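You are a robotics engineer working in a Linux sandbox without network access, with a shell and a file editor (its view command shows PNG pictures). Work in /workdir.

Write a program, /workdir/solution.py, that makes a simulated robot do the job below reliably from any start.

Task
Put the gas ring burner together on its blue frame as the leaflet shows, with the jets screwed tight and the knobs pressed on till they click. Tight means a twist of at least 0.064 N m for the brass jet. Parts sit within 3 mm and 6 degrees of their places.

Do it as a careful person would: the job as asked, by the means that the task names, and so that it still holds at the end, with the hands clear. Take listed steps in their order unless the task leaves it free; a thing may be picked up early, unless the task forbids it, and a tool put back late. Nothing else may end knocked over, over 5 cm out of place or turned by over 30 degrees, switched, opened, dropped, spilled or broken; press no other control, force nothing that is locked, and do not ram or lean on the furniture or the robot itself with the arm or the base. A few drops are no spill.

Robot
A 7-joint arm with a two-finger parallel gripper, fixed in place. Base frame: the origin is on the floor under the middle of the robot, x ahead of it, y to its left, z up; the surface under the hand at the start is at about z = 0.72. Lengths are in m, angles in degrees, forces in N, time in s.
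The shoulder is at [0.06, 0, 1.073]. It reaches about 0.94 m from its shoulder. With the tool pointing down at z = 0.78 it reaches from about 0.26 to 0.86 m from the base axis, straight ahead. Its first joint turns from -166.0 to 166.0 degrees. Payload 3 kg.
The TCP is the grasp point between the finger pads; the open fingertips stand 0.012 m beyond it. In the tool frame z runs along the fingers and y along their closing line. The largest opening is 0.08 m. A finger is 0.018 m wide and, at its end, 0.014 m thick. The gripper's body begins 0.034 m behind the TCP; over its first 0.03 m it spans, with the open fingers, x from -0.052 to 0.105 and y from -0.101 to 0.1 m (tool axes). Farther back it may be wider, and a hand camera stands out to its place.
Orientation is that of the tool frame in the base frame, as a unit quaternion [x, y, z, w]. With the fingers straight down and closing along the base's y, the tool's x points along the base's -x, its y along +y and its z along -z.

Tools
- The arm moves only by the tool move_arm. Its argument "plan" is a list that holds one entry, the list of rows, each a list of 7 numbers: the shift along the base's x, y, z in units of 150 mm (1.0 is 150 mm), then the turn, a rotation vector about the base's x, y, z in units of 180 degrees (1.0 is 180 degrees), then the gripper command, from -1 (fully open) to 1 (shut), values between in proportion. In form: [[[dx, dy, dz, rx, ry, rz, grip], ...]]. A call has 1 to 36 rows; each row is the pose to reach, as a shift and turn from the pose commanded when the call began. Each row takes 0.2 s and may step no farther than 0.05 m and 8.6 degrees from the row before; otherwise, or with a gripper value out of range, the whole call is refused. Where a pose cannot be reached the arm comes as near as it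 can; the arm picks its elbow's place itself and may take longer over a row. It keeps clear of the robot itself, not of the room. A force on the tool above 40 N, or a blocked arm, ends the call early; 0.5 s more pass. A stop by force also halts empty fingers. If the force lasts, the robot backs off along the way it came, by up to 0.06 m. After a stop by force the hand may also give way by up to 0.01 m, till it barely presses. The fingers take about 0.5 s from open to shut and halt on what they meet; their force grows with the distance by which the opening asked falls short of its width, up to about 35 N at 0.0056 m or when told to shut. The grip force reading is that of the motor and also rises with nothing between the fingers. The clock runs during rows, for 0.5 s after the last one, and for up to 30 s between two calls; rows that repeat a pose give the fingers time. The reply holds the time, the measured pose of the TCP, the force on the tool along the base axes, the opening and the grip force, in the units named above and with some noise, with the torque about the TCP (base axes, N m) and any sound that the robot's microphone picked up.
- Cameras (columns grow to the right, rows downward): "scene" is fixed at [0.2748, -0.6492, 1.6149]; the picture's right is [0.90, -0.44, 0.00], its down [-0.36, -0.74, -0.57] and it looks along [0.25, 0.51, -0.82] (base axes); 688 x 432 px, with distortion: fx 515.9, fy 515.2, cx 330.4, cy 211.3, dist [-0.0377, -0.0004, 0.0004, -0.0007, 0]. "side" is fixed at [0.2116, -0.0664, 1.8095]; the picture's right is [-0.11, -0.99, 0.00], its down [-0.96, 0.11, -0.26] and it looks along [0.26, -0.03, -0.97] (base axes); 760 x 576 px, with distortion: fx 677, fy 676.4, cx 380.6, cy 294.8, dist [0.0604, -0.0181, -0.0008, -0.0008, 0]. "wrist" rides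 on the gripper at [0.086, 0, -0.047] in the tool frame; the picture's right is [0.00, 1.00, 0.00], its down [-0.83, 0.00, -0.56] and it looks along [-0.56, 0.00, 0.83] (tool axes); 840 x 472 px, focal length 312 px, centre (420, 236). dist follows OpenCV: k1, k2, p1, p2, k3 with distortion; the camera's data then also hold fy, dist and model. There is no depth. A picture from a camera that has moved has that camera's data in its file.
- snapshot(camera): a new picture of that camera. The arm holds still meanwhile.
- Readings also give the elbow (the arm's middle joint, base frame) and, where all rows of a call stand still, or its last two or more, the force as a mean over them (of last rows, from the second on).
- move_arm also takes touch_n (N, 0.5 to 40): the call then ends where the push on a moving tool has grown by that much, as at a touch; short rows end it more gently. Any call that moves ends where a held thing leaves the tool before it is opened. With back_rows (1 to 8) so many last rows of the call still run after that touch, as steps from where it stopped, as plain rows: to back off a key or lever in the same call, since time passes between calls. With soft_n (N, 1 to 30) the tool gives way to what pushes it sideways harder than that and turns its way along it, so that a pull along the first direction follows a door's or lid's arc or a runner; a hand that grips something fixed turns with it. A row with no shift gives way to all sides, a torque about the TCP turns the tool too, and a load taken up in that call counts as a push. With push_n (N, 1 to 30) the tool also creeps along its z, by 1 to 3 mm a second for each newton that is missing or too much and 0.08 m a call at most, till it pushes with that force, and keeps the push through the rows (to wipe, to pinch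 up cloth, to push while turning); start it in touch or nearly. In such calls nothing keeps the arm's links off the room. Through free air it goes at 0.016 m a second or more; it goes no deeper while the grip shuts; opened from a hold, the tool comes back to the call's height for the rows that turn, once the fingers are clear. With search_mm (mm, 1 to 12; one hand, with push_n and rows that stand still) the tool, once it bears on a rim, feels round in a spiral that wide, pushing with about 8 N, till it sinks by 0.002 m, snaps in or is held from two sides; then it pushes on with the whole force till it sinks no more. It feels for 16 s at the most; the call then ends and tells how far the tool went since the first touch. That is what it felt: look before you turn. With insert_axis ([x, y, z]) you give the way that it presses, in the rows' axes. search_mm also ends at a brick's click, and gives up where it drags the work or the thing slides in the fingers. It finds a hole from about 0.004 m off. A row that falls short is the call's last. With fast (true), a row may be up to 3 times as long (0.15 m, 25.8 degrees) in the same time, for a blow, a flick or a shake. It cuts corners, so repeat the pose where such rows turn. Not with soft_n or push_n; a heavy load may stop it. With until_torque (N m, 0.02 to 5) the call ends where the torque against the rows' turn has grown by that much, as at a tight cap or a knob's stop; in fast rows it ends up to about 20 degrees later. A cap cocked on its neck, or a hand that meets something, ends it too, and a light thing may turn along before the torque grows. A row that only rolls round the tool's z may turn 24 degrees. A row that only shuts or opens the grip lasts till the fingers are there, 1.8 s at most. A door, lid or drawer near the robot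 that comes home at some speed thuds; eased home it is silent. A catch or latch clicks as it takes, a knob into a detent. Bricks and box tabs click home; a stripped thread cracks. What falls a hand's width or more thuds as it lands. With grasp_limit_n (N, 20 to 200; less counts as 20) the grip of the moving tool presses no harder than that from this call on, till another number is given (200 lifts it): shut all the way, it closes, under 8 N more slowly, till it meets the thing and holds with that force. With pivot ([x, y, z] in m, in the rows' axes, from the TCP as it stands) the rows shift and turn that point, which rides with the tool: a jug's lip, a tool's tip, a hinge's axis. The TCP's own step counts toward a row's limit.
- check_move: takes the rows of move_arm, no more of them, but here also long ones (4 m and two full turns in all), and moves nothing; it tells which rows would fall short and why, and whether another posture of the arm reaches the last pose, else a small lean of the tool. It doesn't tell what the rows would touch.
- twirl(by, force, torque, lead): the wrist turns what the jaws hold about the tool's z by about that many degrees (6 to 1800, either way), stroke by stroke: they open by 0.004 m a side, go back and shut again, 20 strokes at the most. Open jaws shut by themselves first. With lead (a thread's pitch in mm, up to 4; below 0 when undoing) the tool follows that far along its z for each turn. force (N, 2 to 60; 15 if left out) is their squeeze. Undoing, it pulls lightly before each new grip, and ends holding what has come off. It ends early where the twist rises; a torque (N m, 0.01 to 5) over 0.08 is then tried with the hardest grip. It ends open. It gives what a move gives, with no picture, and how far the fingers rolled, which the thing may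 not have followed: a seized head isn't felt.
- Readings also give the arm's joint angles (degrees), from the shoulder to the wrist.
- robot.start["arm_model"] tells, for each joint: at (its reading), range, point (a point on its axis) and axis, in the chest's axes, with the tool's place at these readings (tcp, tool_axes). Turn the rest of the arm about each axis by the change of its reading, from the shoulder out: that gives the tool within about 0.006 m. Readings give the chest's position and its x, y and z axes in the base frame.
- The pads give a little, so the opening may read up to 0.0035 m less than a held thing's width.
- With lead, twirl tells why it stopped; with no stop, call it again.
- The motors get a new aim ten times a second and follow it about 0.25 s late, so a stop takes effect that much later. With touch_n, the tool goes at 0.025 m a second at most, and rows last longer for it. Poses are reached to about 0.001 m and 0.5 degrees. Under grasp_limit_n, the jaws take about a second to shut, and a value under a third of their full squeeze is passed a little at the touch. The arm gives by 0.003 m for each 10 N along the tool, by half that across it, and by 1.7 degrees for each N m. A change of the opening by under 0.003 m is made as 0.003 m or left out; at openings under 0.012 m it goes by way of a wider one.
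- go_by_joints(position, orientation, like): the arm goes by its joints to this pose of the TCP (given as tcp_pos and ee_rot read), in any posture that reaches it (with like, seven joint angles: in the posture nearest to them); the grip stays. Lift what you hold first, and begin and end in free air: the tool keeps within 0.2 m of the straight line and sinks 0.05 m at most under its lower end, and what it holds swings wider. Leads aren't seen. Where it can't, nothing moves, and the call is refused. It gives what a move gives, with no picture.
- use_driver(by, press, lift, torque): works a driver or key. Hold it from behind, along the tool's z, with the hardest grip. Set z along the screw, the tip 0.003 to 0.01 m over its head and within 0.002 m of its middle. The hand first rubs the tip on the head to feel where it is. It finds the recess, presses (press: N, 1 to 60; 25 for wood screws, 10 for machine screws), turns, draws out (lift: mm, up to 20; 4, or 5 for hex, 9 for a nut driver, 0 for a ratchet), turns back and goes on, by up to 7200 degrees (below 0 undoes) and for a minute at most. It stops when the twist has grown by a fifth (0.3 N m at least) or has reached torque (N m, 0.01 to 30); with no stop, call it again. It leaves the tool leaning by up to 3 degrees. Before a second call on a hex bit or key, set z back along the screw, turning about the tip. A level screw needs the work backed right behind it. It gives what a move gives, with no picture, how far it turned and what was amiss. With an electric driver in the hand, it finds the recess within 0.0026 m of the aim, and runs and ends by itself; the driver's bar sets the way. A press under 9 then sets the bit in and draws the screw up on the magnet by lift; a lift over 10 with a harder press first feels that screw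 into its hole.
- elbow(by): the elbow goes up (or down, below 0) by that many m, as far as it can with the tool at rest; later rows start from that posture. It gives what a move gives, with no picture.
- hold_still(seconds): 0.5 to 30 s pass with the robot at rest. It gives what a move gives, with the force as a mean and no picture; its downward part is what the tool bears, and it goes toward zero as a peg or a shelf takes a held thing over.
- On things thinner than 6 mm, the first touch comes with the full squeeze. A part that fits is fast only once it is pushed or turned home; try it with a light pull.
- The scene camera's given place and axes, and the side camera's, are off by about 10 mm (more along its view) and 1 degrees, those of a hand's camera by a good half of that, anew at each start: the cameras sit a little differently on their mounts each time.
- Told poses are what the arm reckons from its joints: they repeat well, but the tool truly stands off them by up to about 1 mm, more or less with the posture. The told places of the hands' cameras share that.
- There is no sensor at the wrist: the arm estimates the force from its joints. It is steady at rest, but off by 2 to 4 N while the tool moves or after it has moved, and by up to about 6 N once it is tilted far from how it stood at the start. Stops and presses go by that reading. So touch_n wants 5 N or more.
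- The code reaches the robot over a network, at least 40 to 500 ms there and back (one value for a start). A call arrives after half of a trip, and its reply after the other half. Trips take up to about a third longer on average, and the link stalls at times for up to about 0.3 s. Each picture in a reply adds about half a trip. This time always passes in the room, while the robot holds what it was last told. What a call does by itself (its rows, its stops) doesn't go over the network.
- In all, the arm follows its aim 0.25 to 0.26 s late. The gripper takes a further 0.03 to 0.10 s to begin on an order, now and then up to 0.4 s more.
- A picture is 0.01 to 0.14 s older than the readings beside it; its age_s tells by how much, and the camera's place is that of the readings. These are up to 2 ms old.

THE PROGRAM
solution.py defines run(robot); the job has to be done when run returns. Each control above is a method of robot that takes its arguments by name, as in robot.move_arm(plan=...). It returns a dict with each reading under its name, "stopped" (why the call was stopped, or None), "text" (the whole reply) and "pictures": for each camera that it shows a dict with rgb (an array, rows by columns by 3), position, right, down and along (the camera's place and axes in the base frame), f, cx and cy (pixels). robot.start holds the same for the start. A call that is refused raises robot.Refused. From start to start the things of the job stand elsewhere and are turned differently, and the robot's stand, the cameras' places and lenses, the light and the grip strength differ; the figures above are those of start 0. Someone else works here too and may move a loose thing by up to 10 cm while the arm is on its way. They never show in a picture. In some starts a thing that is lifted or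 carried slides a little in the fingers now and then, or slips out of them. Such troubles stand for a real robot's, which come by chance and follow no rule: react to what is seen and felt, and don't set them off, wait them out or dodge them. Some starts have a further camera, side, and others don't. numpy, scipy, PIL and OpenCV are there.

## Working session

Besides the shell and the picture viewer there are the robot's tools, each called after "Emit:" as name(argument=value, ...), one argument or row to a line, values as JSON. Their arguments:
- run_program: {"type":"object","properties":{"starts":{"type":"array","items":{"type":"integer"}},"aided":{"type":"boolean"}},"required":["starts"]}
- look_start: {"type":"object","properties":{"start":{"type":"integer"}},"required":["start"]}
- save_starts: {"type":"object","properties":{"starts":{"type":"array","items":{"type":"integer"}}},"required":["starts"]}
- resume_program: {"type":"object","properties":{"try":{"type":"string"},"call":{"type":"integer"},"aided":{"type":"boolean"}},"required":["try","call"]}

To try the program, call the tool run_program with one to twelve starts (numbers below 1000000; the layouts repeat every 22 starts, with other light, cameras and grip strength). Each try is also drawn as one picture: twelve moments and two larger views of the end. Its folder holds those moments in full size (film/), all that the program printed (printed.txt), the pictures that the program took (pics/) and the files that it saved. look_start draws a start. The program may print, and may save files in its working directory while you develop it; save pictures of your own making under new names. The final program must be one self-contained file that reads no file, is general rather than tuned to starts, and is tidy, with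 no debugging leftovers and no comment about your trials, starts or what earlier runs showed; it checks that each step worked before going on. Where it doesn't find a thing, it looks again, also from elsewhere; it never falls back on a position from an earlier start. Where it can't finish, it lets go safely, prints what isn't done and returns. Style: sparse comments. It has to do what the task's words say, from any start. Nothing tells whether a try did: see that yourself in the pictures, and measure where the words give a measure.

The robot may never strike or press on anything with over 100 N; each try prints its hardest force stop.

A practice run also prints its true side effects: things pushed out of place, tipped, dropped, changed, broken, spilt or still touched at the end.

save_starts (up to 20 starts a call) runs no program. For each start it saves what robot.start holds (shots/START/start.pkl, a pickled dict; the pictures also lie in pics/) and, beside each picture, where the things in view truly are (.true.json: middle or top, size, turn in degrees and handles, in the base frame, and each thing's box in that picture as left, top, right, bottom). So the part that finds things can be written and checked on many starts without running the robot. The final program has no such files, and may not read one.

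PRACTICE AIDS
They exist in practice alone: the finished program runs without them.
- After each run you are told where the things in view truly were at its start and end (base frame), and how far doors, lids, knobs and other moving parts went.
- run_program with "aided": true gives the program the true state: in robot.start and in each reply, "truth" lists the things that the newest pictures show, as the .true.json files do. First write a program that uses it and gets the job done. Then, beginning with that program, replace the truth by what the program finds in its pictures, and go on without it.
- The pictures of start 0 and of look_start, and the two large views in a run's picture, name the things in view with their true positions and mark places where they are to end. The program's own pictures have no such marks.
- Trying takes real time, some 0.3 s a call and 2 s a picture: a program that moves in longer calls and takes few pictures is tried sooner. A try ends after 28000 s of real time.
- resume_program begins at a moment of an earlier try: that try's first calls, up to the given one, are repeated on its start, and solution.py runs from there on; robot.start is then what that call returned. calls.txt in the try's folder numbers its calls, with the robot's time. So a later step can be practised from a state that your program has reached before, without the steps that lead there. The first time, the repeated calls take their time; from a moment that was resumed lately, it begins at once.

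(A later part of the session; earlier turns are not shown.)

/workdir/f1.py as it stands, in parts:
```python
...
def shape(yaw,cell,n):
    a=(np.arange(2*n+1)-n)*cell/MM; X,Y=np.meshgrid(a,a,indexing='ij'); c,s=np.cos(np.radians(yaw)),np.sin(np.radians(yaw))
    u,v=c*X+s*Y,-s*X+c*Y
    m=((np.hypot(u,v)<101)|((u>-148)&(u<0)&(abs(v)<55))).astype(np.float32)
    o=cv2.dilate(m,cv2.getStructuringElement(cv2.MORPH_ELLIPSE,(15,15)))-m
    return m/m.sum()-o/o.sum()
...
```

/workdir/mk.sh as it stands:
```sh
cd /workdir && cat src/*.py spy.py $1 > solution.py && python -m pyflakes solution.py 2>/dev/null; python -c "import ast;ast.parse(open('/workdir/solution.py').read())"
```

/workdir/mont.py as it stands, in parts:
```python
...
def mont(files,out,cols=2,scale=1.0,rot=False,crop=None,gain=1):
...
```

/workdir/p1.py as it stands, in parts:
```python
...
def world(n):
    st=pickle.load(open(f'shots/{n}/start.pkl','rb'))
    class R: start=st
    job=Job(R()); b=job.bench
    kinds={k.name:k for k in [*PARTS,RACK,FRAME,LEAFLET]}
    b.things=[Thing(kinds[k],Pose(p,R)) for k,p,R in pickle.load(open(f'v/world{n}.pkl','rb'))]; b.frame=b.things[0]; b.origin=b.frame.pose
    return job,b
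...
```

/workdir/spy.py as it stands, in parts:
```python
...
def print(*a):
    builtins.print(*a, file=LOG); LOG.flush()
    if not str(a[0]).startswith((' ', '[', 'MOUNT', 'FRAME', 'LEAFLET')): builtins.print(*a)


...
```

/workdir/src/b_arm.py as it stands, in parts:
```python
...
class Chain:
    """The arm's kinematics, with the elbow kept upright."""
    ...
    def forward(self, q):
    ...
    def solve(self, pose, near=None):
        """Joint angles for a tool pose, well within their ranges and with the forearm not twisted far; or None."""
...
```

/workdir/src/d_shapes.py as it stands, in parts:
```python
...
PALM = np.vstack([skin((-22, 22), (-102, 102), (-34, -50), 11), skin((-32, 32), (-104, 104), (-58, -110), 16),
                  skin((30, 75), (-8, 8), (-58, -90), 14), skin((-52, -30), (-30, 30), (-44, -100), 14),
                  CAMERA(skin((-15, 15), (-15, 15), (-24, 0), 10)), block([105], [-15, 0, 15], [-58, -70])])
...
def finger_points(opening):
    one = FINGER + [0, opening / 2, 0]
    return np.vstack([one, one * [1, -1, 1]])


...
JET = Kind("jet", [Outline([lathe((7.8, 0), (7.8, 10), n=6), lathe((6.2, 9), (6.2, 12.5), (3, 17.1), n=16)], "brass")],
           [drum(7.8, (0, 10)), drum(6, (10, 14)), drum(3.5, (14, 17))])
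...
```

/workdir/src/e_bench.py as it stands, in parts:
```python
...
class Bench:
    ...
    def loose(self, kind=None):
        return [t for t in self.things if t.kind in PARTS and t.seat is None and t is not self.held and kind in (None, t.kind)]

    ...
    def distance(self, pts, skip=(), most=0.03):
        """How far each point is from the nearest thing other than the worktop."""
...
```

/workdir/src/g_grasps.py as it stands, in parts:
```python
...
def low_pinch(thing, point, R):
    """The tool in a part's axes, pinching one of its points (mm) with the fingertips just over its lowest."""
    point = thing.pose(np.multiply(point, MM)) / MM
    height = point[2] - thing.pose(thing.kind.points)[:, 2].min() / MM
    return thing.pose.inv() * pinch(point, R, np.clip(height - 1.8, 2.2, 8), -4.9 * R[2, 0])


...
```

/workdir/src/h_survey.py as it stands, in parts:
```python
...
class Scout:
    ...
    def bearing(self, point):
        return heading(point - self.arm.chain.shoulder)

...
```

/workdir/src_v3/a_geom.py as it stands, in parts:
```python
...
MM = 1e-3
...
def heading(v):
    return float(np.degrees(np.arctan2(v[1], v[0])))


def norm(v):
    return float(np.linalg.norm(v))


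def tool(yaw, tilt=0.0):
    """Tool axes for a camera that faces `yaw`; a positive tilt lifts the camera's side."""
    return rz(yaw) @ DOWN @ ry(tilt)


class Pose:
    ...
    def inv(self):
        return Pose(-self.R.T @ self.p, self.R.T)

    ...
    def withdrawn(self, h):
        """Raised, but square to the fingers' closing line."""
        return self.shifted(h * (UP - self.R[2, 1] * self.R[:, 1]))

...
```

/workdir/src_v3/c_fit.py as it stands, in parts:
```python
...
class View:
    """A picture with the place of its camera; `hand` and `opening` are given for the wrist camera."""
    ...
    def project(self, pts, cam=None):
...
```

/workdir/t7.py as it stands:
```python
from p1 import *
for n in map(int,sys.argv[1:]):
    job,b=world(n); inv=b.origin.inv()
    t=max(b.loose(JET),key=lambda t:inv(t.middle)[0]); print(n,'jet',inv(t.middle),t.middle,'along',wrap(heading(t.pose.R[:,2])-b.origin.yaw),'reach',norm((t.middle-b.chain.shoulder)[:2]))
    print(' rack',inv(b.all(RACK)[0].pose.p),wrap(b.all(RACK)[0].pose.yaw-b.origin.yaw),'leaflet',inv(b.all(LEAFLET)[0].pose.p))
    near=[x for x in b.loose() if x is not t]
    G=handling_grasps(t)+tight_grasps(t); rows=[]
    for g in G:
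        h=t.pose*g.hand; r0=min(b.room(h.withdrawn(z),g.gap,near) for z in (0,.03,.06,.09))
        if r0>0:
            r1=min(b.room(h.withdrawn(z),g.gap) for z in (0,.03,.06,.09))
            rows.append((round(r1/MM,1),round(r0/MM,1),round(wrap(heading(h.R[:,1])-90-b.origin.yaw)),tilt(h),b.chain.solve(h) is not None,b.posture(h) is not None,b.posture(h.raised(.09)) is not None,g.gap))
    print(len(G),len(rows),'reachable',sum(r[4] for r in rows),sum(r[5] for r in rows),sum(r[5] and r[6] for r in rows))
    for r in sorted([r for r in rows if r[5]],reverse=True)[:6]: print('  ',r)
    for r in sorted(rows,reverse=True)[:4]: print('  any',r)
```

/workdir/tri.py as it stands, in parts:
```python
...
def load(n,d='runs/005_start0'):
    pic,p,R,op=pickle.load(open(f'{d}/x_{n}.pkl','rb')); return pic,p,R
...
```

```bash
cd /workdir && cat src/f_eyes.py
```

```text
# ---------------------------------------------------------------- measuring with the wrist camera

# The end that has holes (True for the top), the share of the radius that they lie within, their size and darkness.
PITS = {KNOB: (False, 0.4, 9, 0.15), SMALL_CROWN: (True, 0.72, 3, 0.06)}


def nudge(x):
    return Pose(x[:3], rot(x[3:6]))


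class Eyes:
    def __init__(self, arm, bench):
        self.arm, self.bench = arm, bench
        self.mount = CAMERA

    def look(self):
        return self.wrist_view(self.arm.robot.snapshot(camera="wrist"))

    def wrist_view(self, reply):
        view = View(reply["pictures"]["wrist"], opening=self.arm.opening)
        view.hand = Pose(self.arm.pose.p, view.told.R @ CAMERA.R.T)
        view.cam = view.hand * self.mount
        return view

    def find_pads(self, view):
        """A first estimate of the camera's seat, from the dark pads on the light fingers."""
        h = view.opening / MM / 2
        dark = np.vstack([block([9], [h + 2, h + 5, h + 8], [-4, 0, 4, 8]), block([-6, 0, 6], [h + 3, h + 6.5], [-6.3])])
        light = np.vstack([block([9.2], [h + 10.5, h + 12.5], [-4, 0, 4]), block([-6, 0, 6], [h + 9.5], [-8.5])])
        steps = np.arange(-24, 25, 1.5)
        shifts = block(steps, steps[6:-6], steps)
        level = np.log(view.channel("light") + 0.03)
        dark, light = (view.sample(level, view.project(np.vstack([p, p * [1, -1, 1]]) - shifts[:, None], CAMERA))
                       for p in (dark, light))
        shift = shifts[np.argmax(light.mean(axis=1) - dark.mean(axis=1) - dark.std(axis=1))]
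        fit = Fit(lambda x: [(view, CAMERA * nudge(x), [pad_outline(view.opening)], [])],
                  [*CAMERA.R.T @ shift, 0, 0, 0], [0.01] * 3 + [0.7] * 3, (5, 3, 2, 2))
        if fit.share > 0.6:
            self.mount = CAMERA * nudge(fit.x)
        return fit.share > 0.6

    def covers(self, view, thing=None):
        """Solids that may hide some of a thing: the fingers, what they hold and what stands before it."""
        bench, out = self.bench, []
        if view.hand is not None:
            out += [view.hand(c) for c in finger_covers(view.opening)]
            if bench.held and bench.held is not thing:
                out += [(view.hand * bench.in_hand)(h) for h in bench.held.kind.hulls]
        if thing is None or thing is bench.held:
            return out
        eye = view.cam.p
        for other in bench.things:
            if other in (thing, bench.held) or other.kind in (FRAME, RACK, LEAFLET):
                continue
            for solid in other.hulls():
                ahead = ((solid - eye) @ view.cam.R[:, 2]).min() > 0.02
                before = norm((solid.mean(axis=0) - eye)[:2]) < norm((thing.middle - eye)[:2]) - 3 * MM \
                    and solid[:, 2].max() > thing.foot[2] + 7 * MM
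                above = solid[:, 2].min() > thing.middle[2] - 2 * MM
                alike = MATERIALS[other.kind] == MATERIALS.get(thing.kind)
                if ahead and (before or above or alike or thing.kind in (FRAME, RACK, LEAFLET)) \
                        and norm(other.middle - thing.middle) < 0.1 + thing.kind.radius + other.kind.radius:
                    out.append(solid)
        return out

    def calibrate(self, views, pad_views):
        """Fits the camera's seat on the hand and the frame's place together."""
        frame, mount = self.bench.frame, self.mount
        covers = [self.covers(v, frame) for v in views]

        def scene(x):
            seat, pose = mount * nudge(x), stand(x[6:], x[9])
            outlines = [o.moved(pose) for o in FRAME.outlines]
            return [(v, v.hand * seat, outlines, c) for v, c in zip(views, covers)] + \
                   [(v, seat, [pad_outline(v.opening)], []) for v in pad_views]

        fit = Fit(scene, [0] * 6 + [*frame.pose.p[:2], frame.pose.yaw, self.bench.top],
                  [0.003] * 3 + [1] * 3 + [0.005, 0.005, 2, 0.001], (8, 6, 4, 3, 2, 2))
        if fit.share > 0.6:
            self.mount = mount * nudge(fit.x)
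            frame.pose = self.bench.origin = stand(fit.x[6:], fit.x[9])
        return fit

    def measure(self, thing, views, guess=None, spread=(4, 4, 0, 0, 0, 10), reaches=(10, 6, 4, 2, 2),
                outlines=None):
        """Fits a thing's pose; `spread` is the doubt in mm and degrees, along and about the base's axes."""
        guess = guess or thing.pose
        outlines = outlines or thing.kind.looks(guess)
        middle = guess([0, 0, thing.kind.height / 2])
        covers = [self.covers(v, thing) for v in views]

        def place(x):
            return Pose(middle) * nudge(x) * Pose(-middle) * guess

        def scene(x):
            moved = [o.moved(place(x)) for o in outlines]
            return [(v, v.cam, moved, c) for v, c in zip(views, covers)]

        fit = Fit(scene, np.zeros(6), np.multiply(spread, [MM] * 3 + [1] * 3), reaches)
        fit.pose = place(fit.x)
        return fit

    def track_frame(self, views):
        """The frame stands loose, and creeps as it is worked on. True if it was seen."""
        frame = self.bench.frame
        near, far = (self.measure(frame, views, spread=(mm, mm, 0, 0, 0, mm / 3), reaches=reaches)
                     for mm, reaches in ((0.5, (3, 2, 2)), (4, (12, 8, 5, 3, 2, 2))))
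        fit = far if far.count > 60 and far.quality > near.quality + 0.05 else near
        if DEBUG: print('  frame', *['%s %.2f/%.2f %d' % (np.round(f.x[[0, 1, 5]] * [1e3, 1e3, 1], 2), f.share, f.error, f.count) for f in (near, far)], 'FAR' if fit is far else '')
        if fit.sound:
            self.bench.move_frame(fit.pose)
        return fit.sound

    def on_seat(self, thing, views, proud=0.0):
        """Whether the pictures show a part where it belongs, or up to `proud` mm higher."""
        jet = thing.kind is JET
        guesses = [thing.pose.raised(proud / 2 * MM) * Pose(R=rz(a)) for a in ((0, 20, 40) if jet else (0,))]
        fit = max((self.measure(thing, views, guess, (0.7, 0.7, 1.5 + proud / 2, 0, 0, 15 * jet), (7, 4, 3, 2), thing.kind.mounted)
                   for guess in guesses), key=lambda f: f.quality)
        if DEBUG: print('  placed', thing.kind.name, np.round(fit.x[:3] / MM, 1), '%.2f %d' % (fit.share, fit.count), self.arm.robot.versus(thing.kind, thing.pose, views[0]))
        return fit.share > 0.5 and fit.count >= 12 and norm(fit.x[:2]) < 3.2 * MM and abs(fit.x[2]) < (2.5 + proud / 2) * MM

    def measure_held(self, view, along, across, turn, sunk=0):
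        """Fits how the held part sits between the pads; it may have sunk by `sunk` mm, give or take `along`."""
        bench = self.bench
        outlines, covers = bench.held.kind.looks(view.hand * bench.in_hand), finger_covers(view.opening)
        plumb = Pose(R=ry(-np.degrees(np.arcsin(view.hand.R[2, 0]))))

        def place(x):
            return plumb * nudge(x) * plumb.inv() * bench.in_hand

        def scene(x):
            return [(view, self.mount, [o.moved(place(x)) for o in outlines], covers)]

        fit = Fit(scene, [0, 0, sunk * MM, 0, 0, 0], [across * MM, 0.2 * MM, along * MM, turn / 5, turn, 0.5], (14, 9, 6, 4, 2, 2))
        fit.pose = place(fit.x)
        return fit

    def sight(self, view, thing):
        """How large a thing is in a picture, counting only what is not hidden."""
        pts = thing.pose(thing.kind.points[::3])
        if ((pts - view.cam.p) @ view.cam.R[:, 2]).min() < 0.02:
            return 0.0
        uv = view.project(pts)
        seen = view.inside(uv)
        for cover in self.covers(view, thing) if seen.any() else []:
            seen &= outside_by(hull(view.project(cover)), uv) > 0
        return float(seen.mean() > 0.35) * seen.mean() / norm(thing.middle - view.cam.p)

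    def settle(self, thing, views, guesses=None, doubt=6, turn=True):
        """The best fit of a thing that rests near one of the guessed poses."""
        kind = thing.kind
        sights = [self.sight(v, thing) for v in views]
        views = [views[k] for k in np.argsort(sights)[:-5:-1] if sights[k] > 0]
        if not views:
            return Fit(lambda x: [], [0], [0])
        reach = float(np.clip(doubt * MM * views[0].focal[0] / norm(thing.middle - views[0].cam.p), 4, 14))
        reaches = reach, max(3, 0.6 * reach), 3, 2, 2
        fits = []
        for guess in guesses or [thing.pose]:
            turns = kind in (JET, SUPPORT, RACK) or 20 < guess.lean < 160
            fits.append(self.measure(thing, views, guess, (doubt, doubt, 0, 0, 0, 20 * turns), reaches))
        best = max(fits, key=lambda f: f.quality)
        if kind is RING and best.sound and turn:
            best = self.measure(thing, views, self.turn_bosses(best.pose, views), (2, 2, 0, 0, 0, 3), (3, 2, 2))
        return best

    def turn_bosses(self, pose, views):
        """The ring's pose, turned to where its two bosses darken the gap under it."""
        turns = np.arange(0, 180, 2.0)
        rims = np.vstack([lathe((15.2, 1.5), at=(0, y), n=48) for y in (-63, 63)])
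        pts = np.array([pose(rims @ rz(a).T) for a in turns])
        total = count = 0
        for view in views:
            uv = view.project(pts)
            body = blot(view, [pose(h) for h in hoop(45.5, 80.5, (8.5, 24), 32)] + self.covers(view, self.bench.held))
            seen = view.inside(uv) & (view.sample(body, uv) == 0)
            if seen.sum() > 50:
                level = view.sample(tint(view, "level"), uv)
                total = total + ((level - np.median(level[seen])) * seen).sum(axis=1)
                count = count + seen.sum(axis=1)
        score = total / (count + 10 + 0 * turns)
        if DEBUG: k = np.argmin(score); print('  bosses', turns[k], '%.2f next %.2f n %d' % (score[k], score[abs(wrap(turns - turns[k], 180)) > 25].min(), count[k]))
        return pose * Pose(R=rz(turns[np.argmin(score)]))

    def find_leaflet(self, views):
        """The leaflet stands somewhere behind the frame; till it is found, all that room is kept clear of."""
        bench = self.bench
        leaflet = bench.all(LEAFLET)[0]
        fits = [self.measure(leaflet, views, bench.origin * Pose([0.132, y, 0]), (12, 12, 0, 0, 0, 3), (16, 8, 4, 2))
                for y in np.arange(-0.16, 0.161, 0.016)]
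        best = max(fits, key=lambda f: f.share)
        if DEBUG: print('  leaflet', np.round(sorted(f.share for f in fits)[::-4], 2))
        if best.share > 0.6:
            leaflet.pose = best.pose
            bench.things = [t for t in bench.things if t.kind is not LEAFLET or t is leaflet]

    def track_leaflet(self, views):
        leaflets = self.bench.all(LEAFLET)
        fit = self.measure(leaflets[0], views, None, (5, 5, 0, 0, 0, 1.5))
        if len(leaflets) == 1 and fit.share > 0.75 and fit.count > 100:
            leaflets[0].pose = fit.pose

    def right_way(self, thing, views):
        """The pose of a knob or small crown, end for end if need be: only the holes in one end tell which is its top."""
        kind, pose, sights = thing.kind, thing.pose, []
        for view, top in itertools.product(views if kind in PITS else (), (True, False)):
            way = view.cam.p - pose([0, 0, top * kind.height])
            facing = (2 * top - 1) * way @ pose.R[:, 2] / norm(way)
            if facing > 0.35 and norm(way) < 0.27 and self.sight(view, thing) * norm(way) > 0.75:
                sights.append((facing / norm(way), view, top))
        if not sights:
            return pose
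        (_, view, top), (on_top, within, size, depth) = max(sights, key=lambda s: s[0]), PITS[kind]
        x, y = np.meshgrid(*[np.linspace(-1, 1, 51) * kind.radius] * 2)
        face = view.sample(np.log(view.rgb[..., 0] + 0.03), view.project(pose(np.stack([x, y, 0 * x + top * kind.height], -1))))
        pits = cv2.morphologyEx(cv2.GaussianBlur(face, (0, 0), 0.8), cv2.MORPH_BLACKHAT, disc(size))
        pitted = np.percentile(pits[np.hypot(x, y) < within * kind.radius], 95) > depth
        if DEBUG: print('   pits %.2f top %s' % (np.percentile(pits[np.hypot(x, y) < within * kind.radius], 95), top))
        return pose if pitted == (top == on_top) else end_for_end(kind, pose)
```

```bash
cd /workdir && export OMP_NUM_THREADS=1 && sh mk.sh && python t7.py 9 14
```

```text
9 jet [ 0.1081 -0.2765  0.0068] [ 0.7583 -0.5066  0.7268] along 2.230565168503688 reach 0.8625399458554881
 rack [ 0.015 -0.232  0.   ] -4.407999099098333 leaflet [ 0.1292 -0.0038  0.    ]
1720 539 reachable 2 2 2
   (np.float64(-6.7), np.float64(1.1), 150, 30, True, True, True, 0.027)
   (np.float64(-6.8), np.float64(3.4), 155, 30, True, True, True, 0.027)
  any (np.float64(6.9), np.float64(6.9), -178, 0, False, False, False, 0.0292)
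  any (np.float64(6.9), np.float64(6.9), -178, 0, False, False, False, 0.0292)
  any (np.float64(6.8), np.float64(6.8), -178, 0, False, False, False, 0.0292)
  any (np.float64(6.8), np.float64(6.8), -178, 0, False, False, False, 0.0292)
14 jet [ 0.1486 -0.2634  0.0068] [ 0.7998 -0.443   0.7273] along 77.87025776754842 reach 0.8623605976761942
 rack [ 0.0258 -0.2358  0.    ] -0.00883335816902786 leaflet [0.128  0.0305 0.    ]
1720 511 reachable 0 0 0
  any (np.float64(5.6), np.float64(5.6), 80, 10, False, False, False, 0.027)
  any (np.float64(5.5), np.float64(5.5), 80, 0, False, False, False, 0.027)
  any (np.float64(5.5), np.float64(5.5), 80, -5, False, False, False, 0.027)
  any (np.float64(5.4), np.float64(6.9), 78, 0, False, False, False, 0.0292)
```

```bash
cd /workdir && export OMP_NUM_THREADS=1 && cat > t8.py <<'E'
from p1 import *
for n in range(22):
    job,b=world(n); inv=b.origin.inv()
    ts=sorted(b.loose(),key=lambda t:-norm((t.middle-b.chain.shoulder)[:2]))[:3]
    print(n,'frame',np.round(b.origin.p[:2],3),round(b.origin.yaw),[(t.kind.name,round(norm((t.middle-b.chain.shoulder)[:2]),3),np.round(inv(t.middle)[:2]*1000).tolist()) for t in ts])
E
python t8.py; python - <<'E'
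import json,glob,numpy as np
for n in (9,31,14,36):
    tr={}
    for f in glob.glob(f'/workdir/shots/{n}/pics/*.true.json'):
        for t in json.load(open(f))['things']: tr[(t['name'],tuple(t['centre']))]=t
    print(n,[ (k[1],round(float(np.hypot(k[1][0]-.06,k[1][1])),3)) for k in tr if 'jet' in k[0]])
E
```

```text
0 frame [ 0.65  -0.181] 0 [('pan support', 0.803, [25.0, -336.0]), ('pan support', 0.776, [26.0, -292.0]), ('pan support', 0.751, [28.0, -248.0])]
1 frame [ 0.65  -0.079] 0 [('inner head', 0.763, [148.0, 276.0]), ('air sleeve', 0.759, [33.0, -353.0]), ('large crown', 0.714, [14.0, 461.0])]
2 frame [ 0.65 -0.18] 0 [('pan support', 0.82, [71.0, -304.0]), ('pan support', 0.784, [57.0, -262.0]), ('pan support', 0.749, [44.0, -221.0])]
3 frame [0.586 0.403] 45 [('pan support', 0.818, [78.0, -271.0]), ('small crown', 0.79, [88.0, 351.0]), ('pan support', 0.784, [59.0, -232.0])]
4 frame [ 0.65 -0.08] 0 [('small crown', 0.835, [203.0, 341.0]), ('jet', 0.819, [156.0, -259.0]), ('air sleeve', 0.763, [79.0, -288.0])]
5 frame [ 0.65 -0.08] 0 [('inner head', 0.798, [167.0, 333.0]), ('pan support', 0.772, [70.0, -320.0]), ('pan support', 0.745, [64.0, -277.0])]
6 frame [ 0.65 -0.08] 0 [('large crown', 0.811, [152.0, 407.0]), ('small crown', 0.793, [178.0, 277.0]), ('jet', 0.778, [111.0, -257.0])]
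7 frame [0.658 0.332] 45 [('air sleeve', 0.88, [87.0, -281.0]), ('small crown', 0.866, [207.0, 203.0]), ('pan support', 0.797, [-25.0, -297.0])]
8 frame [ 0.65 -0.18] 0 [('pan support', 0.816, [59.0, -315.0]), ('pan support', 0.788, [56.0, -271.0]), ('large crown', 0.783, [161.0, 400.0])]
9 frame [ 0.65 -0.23] 0 [('air sleeve', 0.875, [82.0, -331.0]), ('jet', 0.863, [108.0, -277.0]), ('large crown', 0.814, [214.0, 354.0])]
10 frame [ 0.65 -0.08] 0 [('jet', 0.811, [163.0, -222.0]), ('pan support', 0.754, [31.0, -349.0]), ('large crown', 0.747, [65.0, 440.0])]
11 frame [ 0.65 -0.18] 0 [('pan support', 0.829, [73.0, -319.0]), ('pan support', 0.806, [75.0, -275.0]), ('pan support', 0.784, [78.0, -231.0])]
12 frame [ 0.65 -0.13] 0 [('small crown', 0.826, [206.0, 348.0]), ('pan support', 0.748, [21.0, -301.0]), ('knob', 0.743, [141.0, 258.0])]
13 frame [0.649 0.07 ] 0 [('small crown', 0.811, [149.0, 266.0]), ('air sleeve', 0.788, [167.0, -293.0]), ('large crown', 0.785, [24.0, 419.0])]
14 frame [ 0.651 -0.18 ] 0 [('jet', 0.862, [149.0, -263.0]), ('air sleeve', 0.853, [100.0, -319.0]), ('small crown', 0.784, [177.0, 335.0])]
15 frame [0.65 0.07] 0 [('large crown', 0.836, [72.0, 441.0]), ('air sleeve', 0.797, [151.0, -363.0]), ('air sleeve', 0.758, [134.0, -293.0])]
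16 frame [ 0.65 -0.13] 0 [('jet', 0.845, [105.0, -352.0]), ('air sleeve', 0.794, [90.0, -280.0]), ('small crown', 0.774, [172.0, 266.0])]
17 frame [0.587 0.403] 45 [('large crown', 0.838, [110.0, 423.0]), ('small crown', 0.81, [132.0, 265.0]), ('pan support', 0.776, [28.0, -275.0])]
18 frame [ 0.65 -0.13] 0 [('small crown', 0.852, [254.0, 242.0]), ('knob', 0.773, [177.0, 224.0]), ('pan support', 0.761, [36.0, -302.0])]
19 frame [ 0.65 -0.28] 0 [('jet', 0.844, [113.0, -187.0]), ('pan support', 0.83, [14.0, -289.0]), ('pan support', 0.802, [16.0, -245.0])]
20 frame [ 0.65 -0.13] 0 [('large crown', 0.753, [99.0, 433.0]), ('pan support', 0.707, [-24.0, -293.0]), ('pan support', 0.69, [-15.0, -250.0])]
21 frame [0.622 0.439] 45 [('large crown', 0.861, [58.0, 482.0]), ('pan support', 0.832, [10.0, -332.0]), ('small crown', 0.809, [70.0, 312.0])]
9 [((0.38, -0.313, 0.727), 0.448), ((0.726, -0.365, 0.727), 0.759), ((0.758, -0.506, 0.727), 0.862)]
31 [((0.38, -0.313, 0.727), 0.448), ((0.726, -0.365, 0.727), 0.759), ((0.758, -0.506, 0.727), 0.862)]
14 [((0.743, -0.372, 0.727), 0.778), ((0.798, -0.443, 0.727), 0.861), ((0.548, -0.544, 0.727), 0.731)]
36 [((0.743, -0.372, 0.727), 0.778), ((0.798, -0.443, 0.727), 0.861), ((0.548, -0.544, 0.727), 0.731)]
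```

Emit:
look_start(
  start=14,
)

```text
clock: 0.0
tcp_pos: [0.3681, -0.1711, 1.0372]
ee_rot: [-0.003, 1.0, -0.001, 0.001]
ft_force: [0.0, 0.0, 0.0]
moment: [0.0, 0.0, 0.0]
opening: 0.08
grip_force: 0.1
joint angles: [-28.2, -33.1, -0.8, 155.9, -0.7, 57.1, -28.8]
elbow: [-0.0318, 0.0481, 1.3831]
chest position: [-0.0001, 0.0, 1.0729]
chest axes: [[1.0, 0.0004, 0.0], [-0.0004, 1.0, 0.0], [0.0, 0.0, 1.0]]
pictures: runs/019_start14/pics/000_scene.png, runs/019_start14/pics/000_wrist.png, runs/019_start14/pics/000_side.png
```

View /workdir/runs/019_start14/pics/000_scene.png

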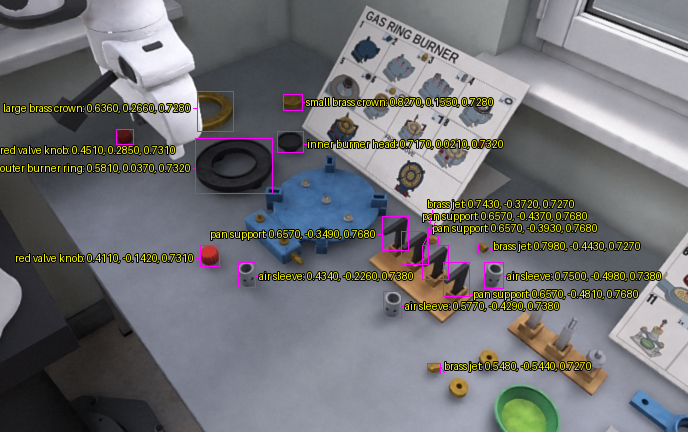

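View /workdir/runs/019_start14/pics/000_side.png

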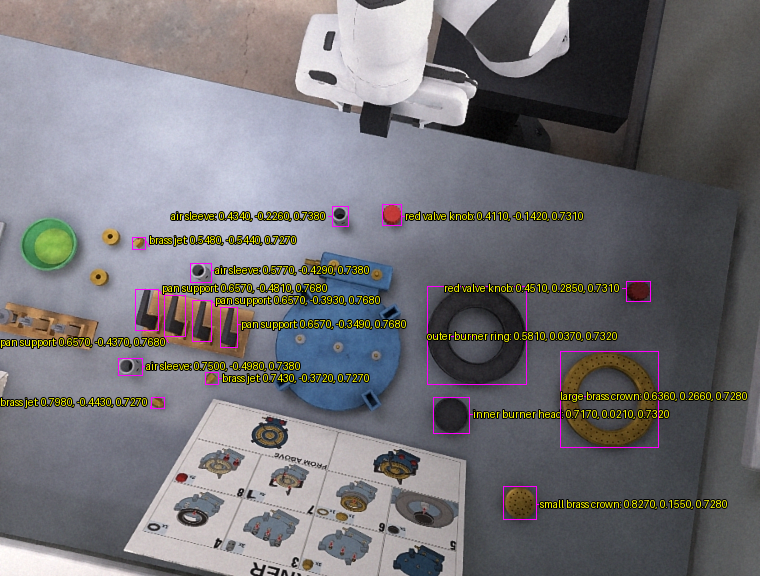

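```bash
cd /workdir && export OMP_NUM_THREADS=1 && cat > t9.py <<'E'
from p1 import *
def slack(ch,h):
    c=h([0,0,-0.207]); z=h.R[:,2]; d=ch.shoulder-c; r=d-(d@z)*z
    w=c+0.088*r/norm(r); return 0.7194-norm(w-ch.shoulder)
def who(b,h,gap,t):
    best=(1,'')
    for z in (0,.03,.06,.09):
        hh=h.withdrawn(z); pts=hh(np.vstack([finger_points(gap),PALM])); m=np.r_[np.zeros(len(finger_points(gap))),np.full(len(PALM),.003)]
        d=(hh(PALM)[:,2]-b.top-.003).min()
        if d<best[0]: best=(d,'T')
        for o in b.things:
            for s in o.kind.solids:
                d=(s.distance(o.pose.inv()(pts))-m).min()
                if d<best[0]: best=(d,{'pan support':'P','air sleeve':'S','leaflet':'L','rack':'R','jet':'J'}.get(o.kind.name,'o') if o is not t else 'j')
    return best
for n in map(int,sys.argv[1:]):
    job,b=world(n); inv=b.origin.inv()
    t=max(b.loose(JET),key=lambda t:norm(t.middle-b.chain.shoulder)); br=job.bearing(t.middle); print(n,'bearing',br,'along',heading(t.pose.R[:,2])-br)
    for base,tilts in ((0,(-25,-30,-35,-40)),(180,(25,30,35,40,45,50,55))):
      for tl in tilts:
        row=''
        for dy in range(-50,51,10):
            h=t.pose*low_pinch(t,(0,0,7),tool(br+base+dy,tl)); s=slack(b.chain,h); d,w=who(b,h,.027,t)
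            row+=' %4.0f%s%4.0f%s|'%(s/MM,'*' if b.chain.solve(h) is not None else ' ',d/MM,w)
        print(base,tl,row)
E
python t9.py 9 14
```

```text
9 bearing -35.971578558604605 along 38.19913367255153
0 -25   -21  -20L|  -12  -25L|   -5  -23L|   -1  -21L|    2  -16L|    3* -10R|    2  -10R|   -1  -10R|   -6  -10R|  -12  -11R|  -21  -11R|
0 -30   -15  -25L|   -5  -28L|    3  -26L|    8* -22L|   11* -15L|   12*  -8R|   11*  -9R|    8* -10R|    2  -10R|   -5  -10R|  -15  -10R|
0 -35   -10  -29L|    1  -32L|    9* -28L|   14* -22L|   17* -13L|   18* -10T|   17* -10T|   14* -10T|    9* -10T|    1  -11R|  -10  -10T|
0 -40    -6  -33L|    6* -35L|   14* -29L|   19* -23L|   22* -19T|   22* -19T|   22* -19T|   19* -19T|   14* -19T|    6* -19T|   -6  -19T|
180 25   -21  -20L|  -12  -25L|   -5  -23L|   -1  -21L|    2  -16L|    3*  -8L|    2   -5P|   -1   -4P|   -6   -6P|  -12   -6P|  -21   -3P|
180 30   -15  -25L|   -5  -28L|    3  -26L|    8* -22L|   11* -15L|   12*  -7P|   11*  -7P|    8   -5P|    2   -6P|   -5   -7P|  -15   -5P|
180 35   -10  -29L|    1  -32L|    9* -28L|   14* -22L|   17* -13L|   18*  -5P|   17   -6P|   14   -5P|    9   -6P|    1   -7P|  -10   -7S|
180 40    -6  -33L|    6* -35L|   14* -29L|   19* -23L|   22* -11L|   22*  -7P|   22   -6P|   19   -6P|   14   -6P|    6   -7P|   -6   -9S|
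180 45    -3  -37L|   10* -37L|   18* -31L|   23* -24L|   24  -10L|   24*  -9R|   24   -7P|   23   -6P|   18   -6P|   10   -9R|   -3   -8S|
180 50    -1  -41L|   13* -39L|   21* -33L|   24* -26L|   25  -12L|   24*  -7R|   25  -11R|   24  -10R|   21  -11R|   12  -11R|   -1  -11S|
180 55     0  -46L|   14* -40L|   23* -35L|   25* -28L|   23  -14L|   21*  -9R|   23   -9R|   25  -12R|   23  -12R|   14  -11R|    0  -11R|
14 bearing -30.913593499164865 along 108.84113095328418
0 -25   -22  -16L|  -14  -24L|   -7  -26L|   -2  -26L|    1  -25L|    2  -21L|    1  -18L|   -2  -11R|   -7  -11R|  -14  -11R|  -23  -10R|
0 -30   -16  -23L|   -6  -30L|    1  -30L|    6* -27L|    9* -26L|   10* -21L|    9* -17L|    6* -11R|    1  -11R|   -7  -11R|  -17  -11R|
0 -35   -11  -31L|   -0  -32L|    8* -34L|   13* -29L|   16* -26L|   17* -22L|   16* -15L|   13* -10R|    8* -10R|   -0  -10R|  -12  -10T|
0 -40    -7  -37L|    5* -35L|   13* -37L|   18* -30L|   20* -27L|   21* -22L|   20* -19T|   18* -19T|   13* -19T|    4* -19T|   -8  -19T|
180 25   -22  -16L|  -14  -24L|   -7  -26L|   -2  -26L|    1  -25L|    2  -21L|    1  -18L|   -2   -8L|   -7   -1S|  -14    2S|  -23   -5S|
180 30   -16  -23L|   -6  -30L|    1  -30L|    6* -27L|    9* -26L|   10* -21L|    9* -17L|    6   -4L|    1   -4S|   -7    1S|  -17   -6S|
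180 35   -11  -31L|   -0  -32L|    8* -34L|   13* -29L|   16* -26L|   17* -22L|   16  -15L|   13   -7S|    8   -7S|   -0   -1S|  -12  -10S|
180 40    -7  -37L|    5* -35L|   13* -37L|   18* -30L|   20* -27L|   21* -22L|   20  -12L|   18   -8S|   13  -10S|    4   -4S|   -8  -10S|
180 45    -4  -43L|    9* -39L|   17* -39L|   21* -33L|   23  -29L|   23* -22L|   23   -9L|   21   -8S|   17  -11S|    8   -8S|   -4   -9S|
180 50    -2  -48L|   11* -43L|   20* -42L|   23* -35L|   23  -30L|   23* -22L|   23   -7L|   23  -10S|   19  -12S|   11  -11S|   -2   -9S|
180 55    -1  -52L|   13* -47L|   21* -45L|   24* -38L|   22  -32L|   20* -24L|   22   -8L|   24   -9S|   21  -12S|   13  -12S|   -1  -12S|
```

```bash
cd /workdir && export OMP_NUM_THREADS=1 && sed -n 1,60p src/c_fit.py && cat > t10.py <<'E'
from p1 import *
ims=[]
for n in (0,14,7,13):
    st=pickle.load(open(f'shots/{n}/start.pkl','rb')); ch=Chain(st); q=np.array(st['joint angles'])
    at,pts,ax=ch.forward(q)
    for cam in ('scene','side'):
        if cam not in st['pictures']: continue
        v=View(st['pictures'][cam]); im=st['pictures'][cam]['rgb'][...,::-1].copy()
        for c,r,col in [(pts[4]+ax[5]*o,.055,(0,0,255) if o>0 else (0,200,0)) for o in (-.005,.075)]+[(pts[6],.05,(255,0,0)),(at([0,0,-.135]),.047,(255,0,0))]:
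            uv=v.project(c[None])[0]; z=(c-v.cam.p)@v.cam.R[:,2]
            cv2.circle(im,tuple(np.int32(uv)),int(r*v.focal[0]/z),col,1)
        ims.append(cv2.resize(im,(688,int(688*im.shape[0]/im.shape[1])))[:330])
mont(ims[:6],'v/m.png',2,1)
E
python t10.py
```

```text
# ---------------------------------------------------------------- pictures and outline fitting

class View:
    """A picture with the place of its camera; `hand` and `opening` are given for the wrist camera."""

    def __init__(self, pic, hand=None, opening=None):
        rgb = pic["rgb"].astype(np.float32) / 255
        small = rgb[::4, ::4].reshape(-1, 3)
        spread = np.ptp(small, axis=1) / (small.max(axis=1) + 0.02)
        grey = small[(spread < 0.3) & (small.max(axis=1) < 0.92) & (small.min(axis=1) > 0.08)]
        if len(grey) > 50:
            cast = np.median(grey / grey.mean(axis=1, keepdims=True), axis=0)
            rgb /= cast
        self.rgb = cv2.GaussianBlur(rgb, (0, 0), 0.7)
        self.size = np.array(rgb.shape[1::-1])
        self.focal = np.array([pic["f"], pic.get("fy", pic["f"])])
        self.centre = np.array([pic["cx"], pic["cy"]]) - 0.5
        self.dist = np.array(pic.get("dist", np.zeros(5)), float)
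        u, _, vt = np.linalg.svd(np.c_[pic["right"], pic["down"], pic["along"]])
        self.told = Pose(pic["position"], u @ vt)
        self.cam = self.told
        self.hand, self.opening = hand, opening
        self._channels = {}

    def channel(self, name):
        if name not in self._channels:
            r, g, b = cv2.split(self.rgb)
            light = (r + g + b) / 3
            self._channels[name] = {"light": light, "dark": -light, "warm": r - b, "cool": b - r, "red": r - g,
                                    "brass": 0.4 * r - b}[name]
        return self._channels[name]

    def project(self, pts, cam=None):
        cam = cam or self.cam
        q = (pts - cam.p) @ cam.R
        xy = q[..., :2] / np.maximum(q[..., 2:], 1e-3)
        if self.dist.any():
            k1, k2, p1, p2, k3 = self.dist[:5]
            x, y = xy[..., 0], xy[..., 1]
            r2 = np.minimum(x * x + y * y, 1.5)
            k = 1 + r2 * (k1 + r2 * (k2 + r2 * k3))
            xy = np.stack([x * k + 2 * p1 * x * y + p2 * (r2 + 2 * x * x),
                           y * k + p1 * (r2 + 2 * y * y) + 2 * p2 * x * y], -1)
        return xy * self.focal + self.centre

    def inside(self, uv, margin=2):
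        return np.all((uv > margin) & (uv < self.size - 1 - margin), axis=-1)

    def sample(self, image, uv):
        uv = uv.astype(np.float32)
        return cv2.remap(image, uv[..., 0], uv[..., 1], cv2.INTER_LINEAR, borderMode=cv2.BORDER_REPLICATE)


class Outline:
    """The border of the union (or the overlap) of convex solids; `channel` is higher within it."""

    def __init__(self, solids, channel, overlap=False, weight=1.0, hidden_by=()):
        self.solids, self.channel = list(solids), channel
```

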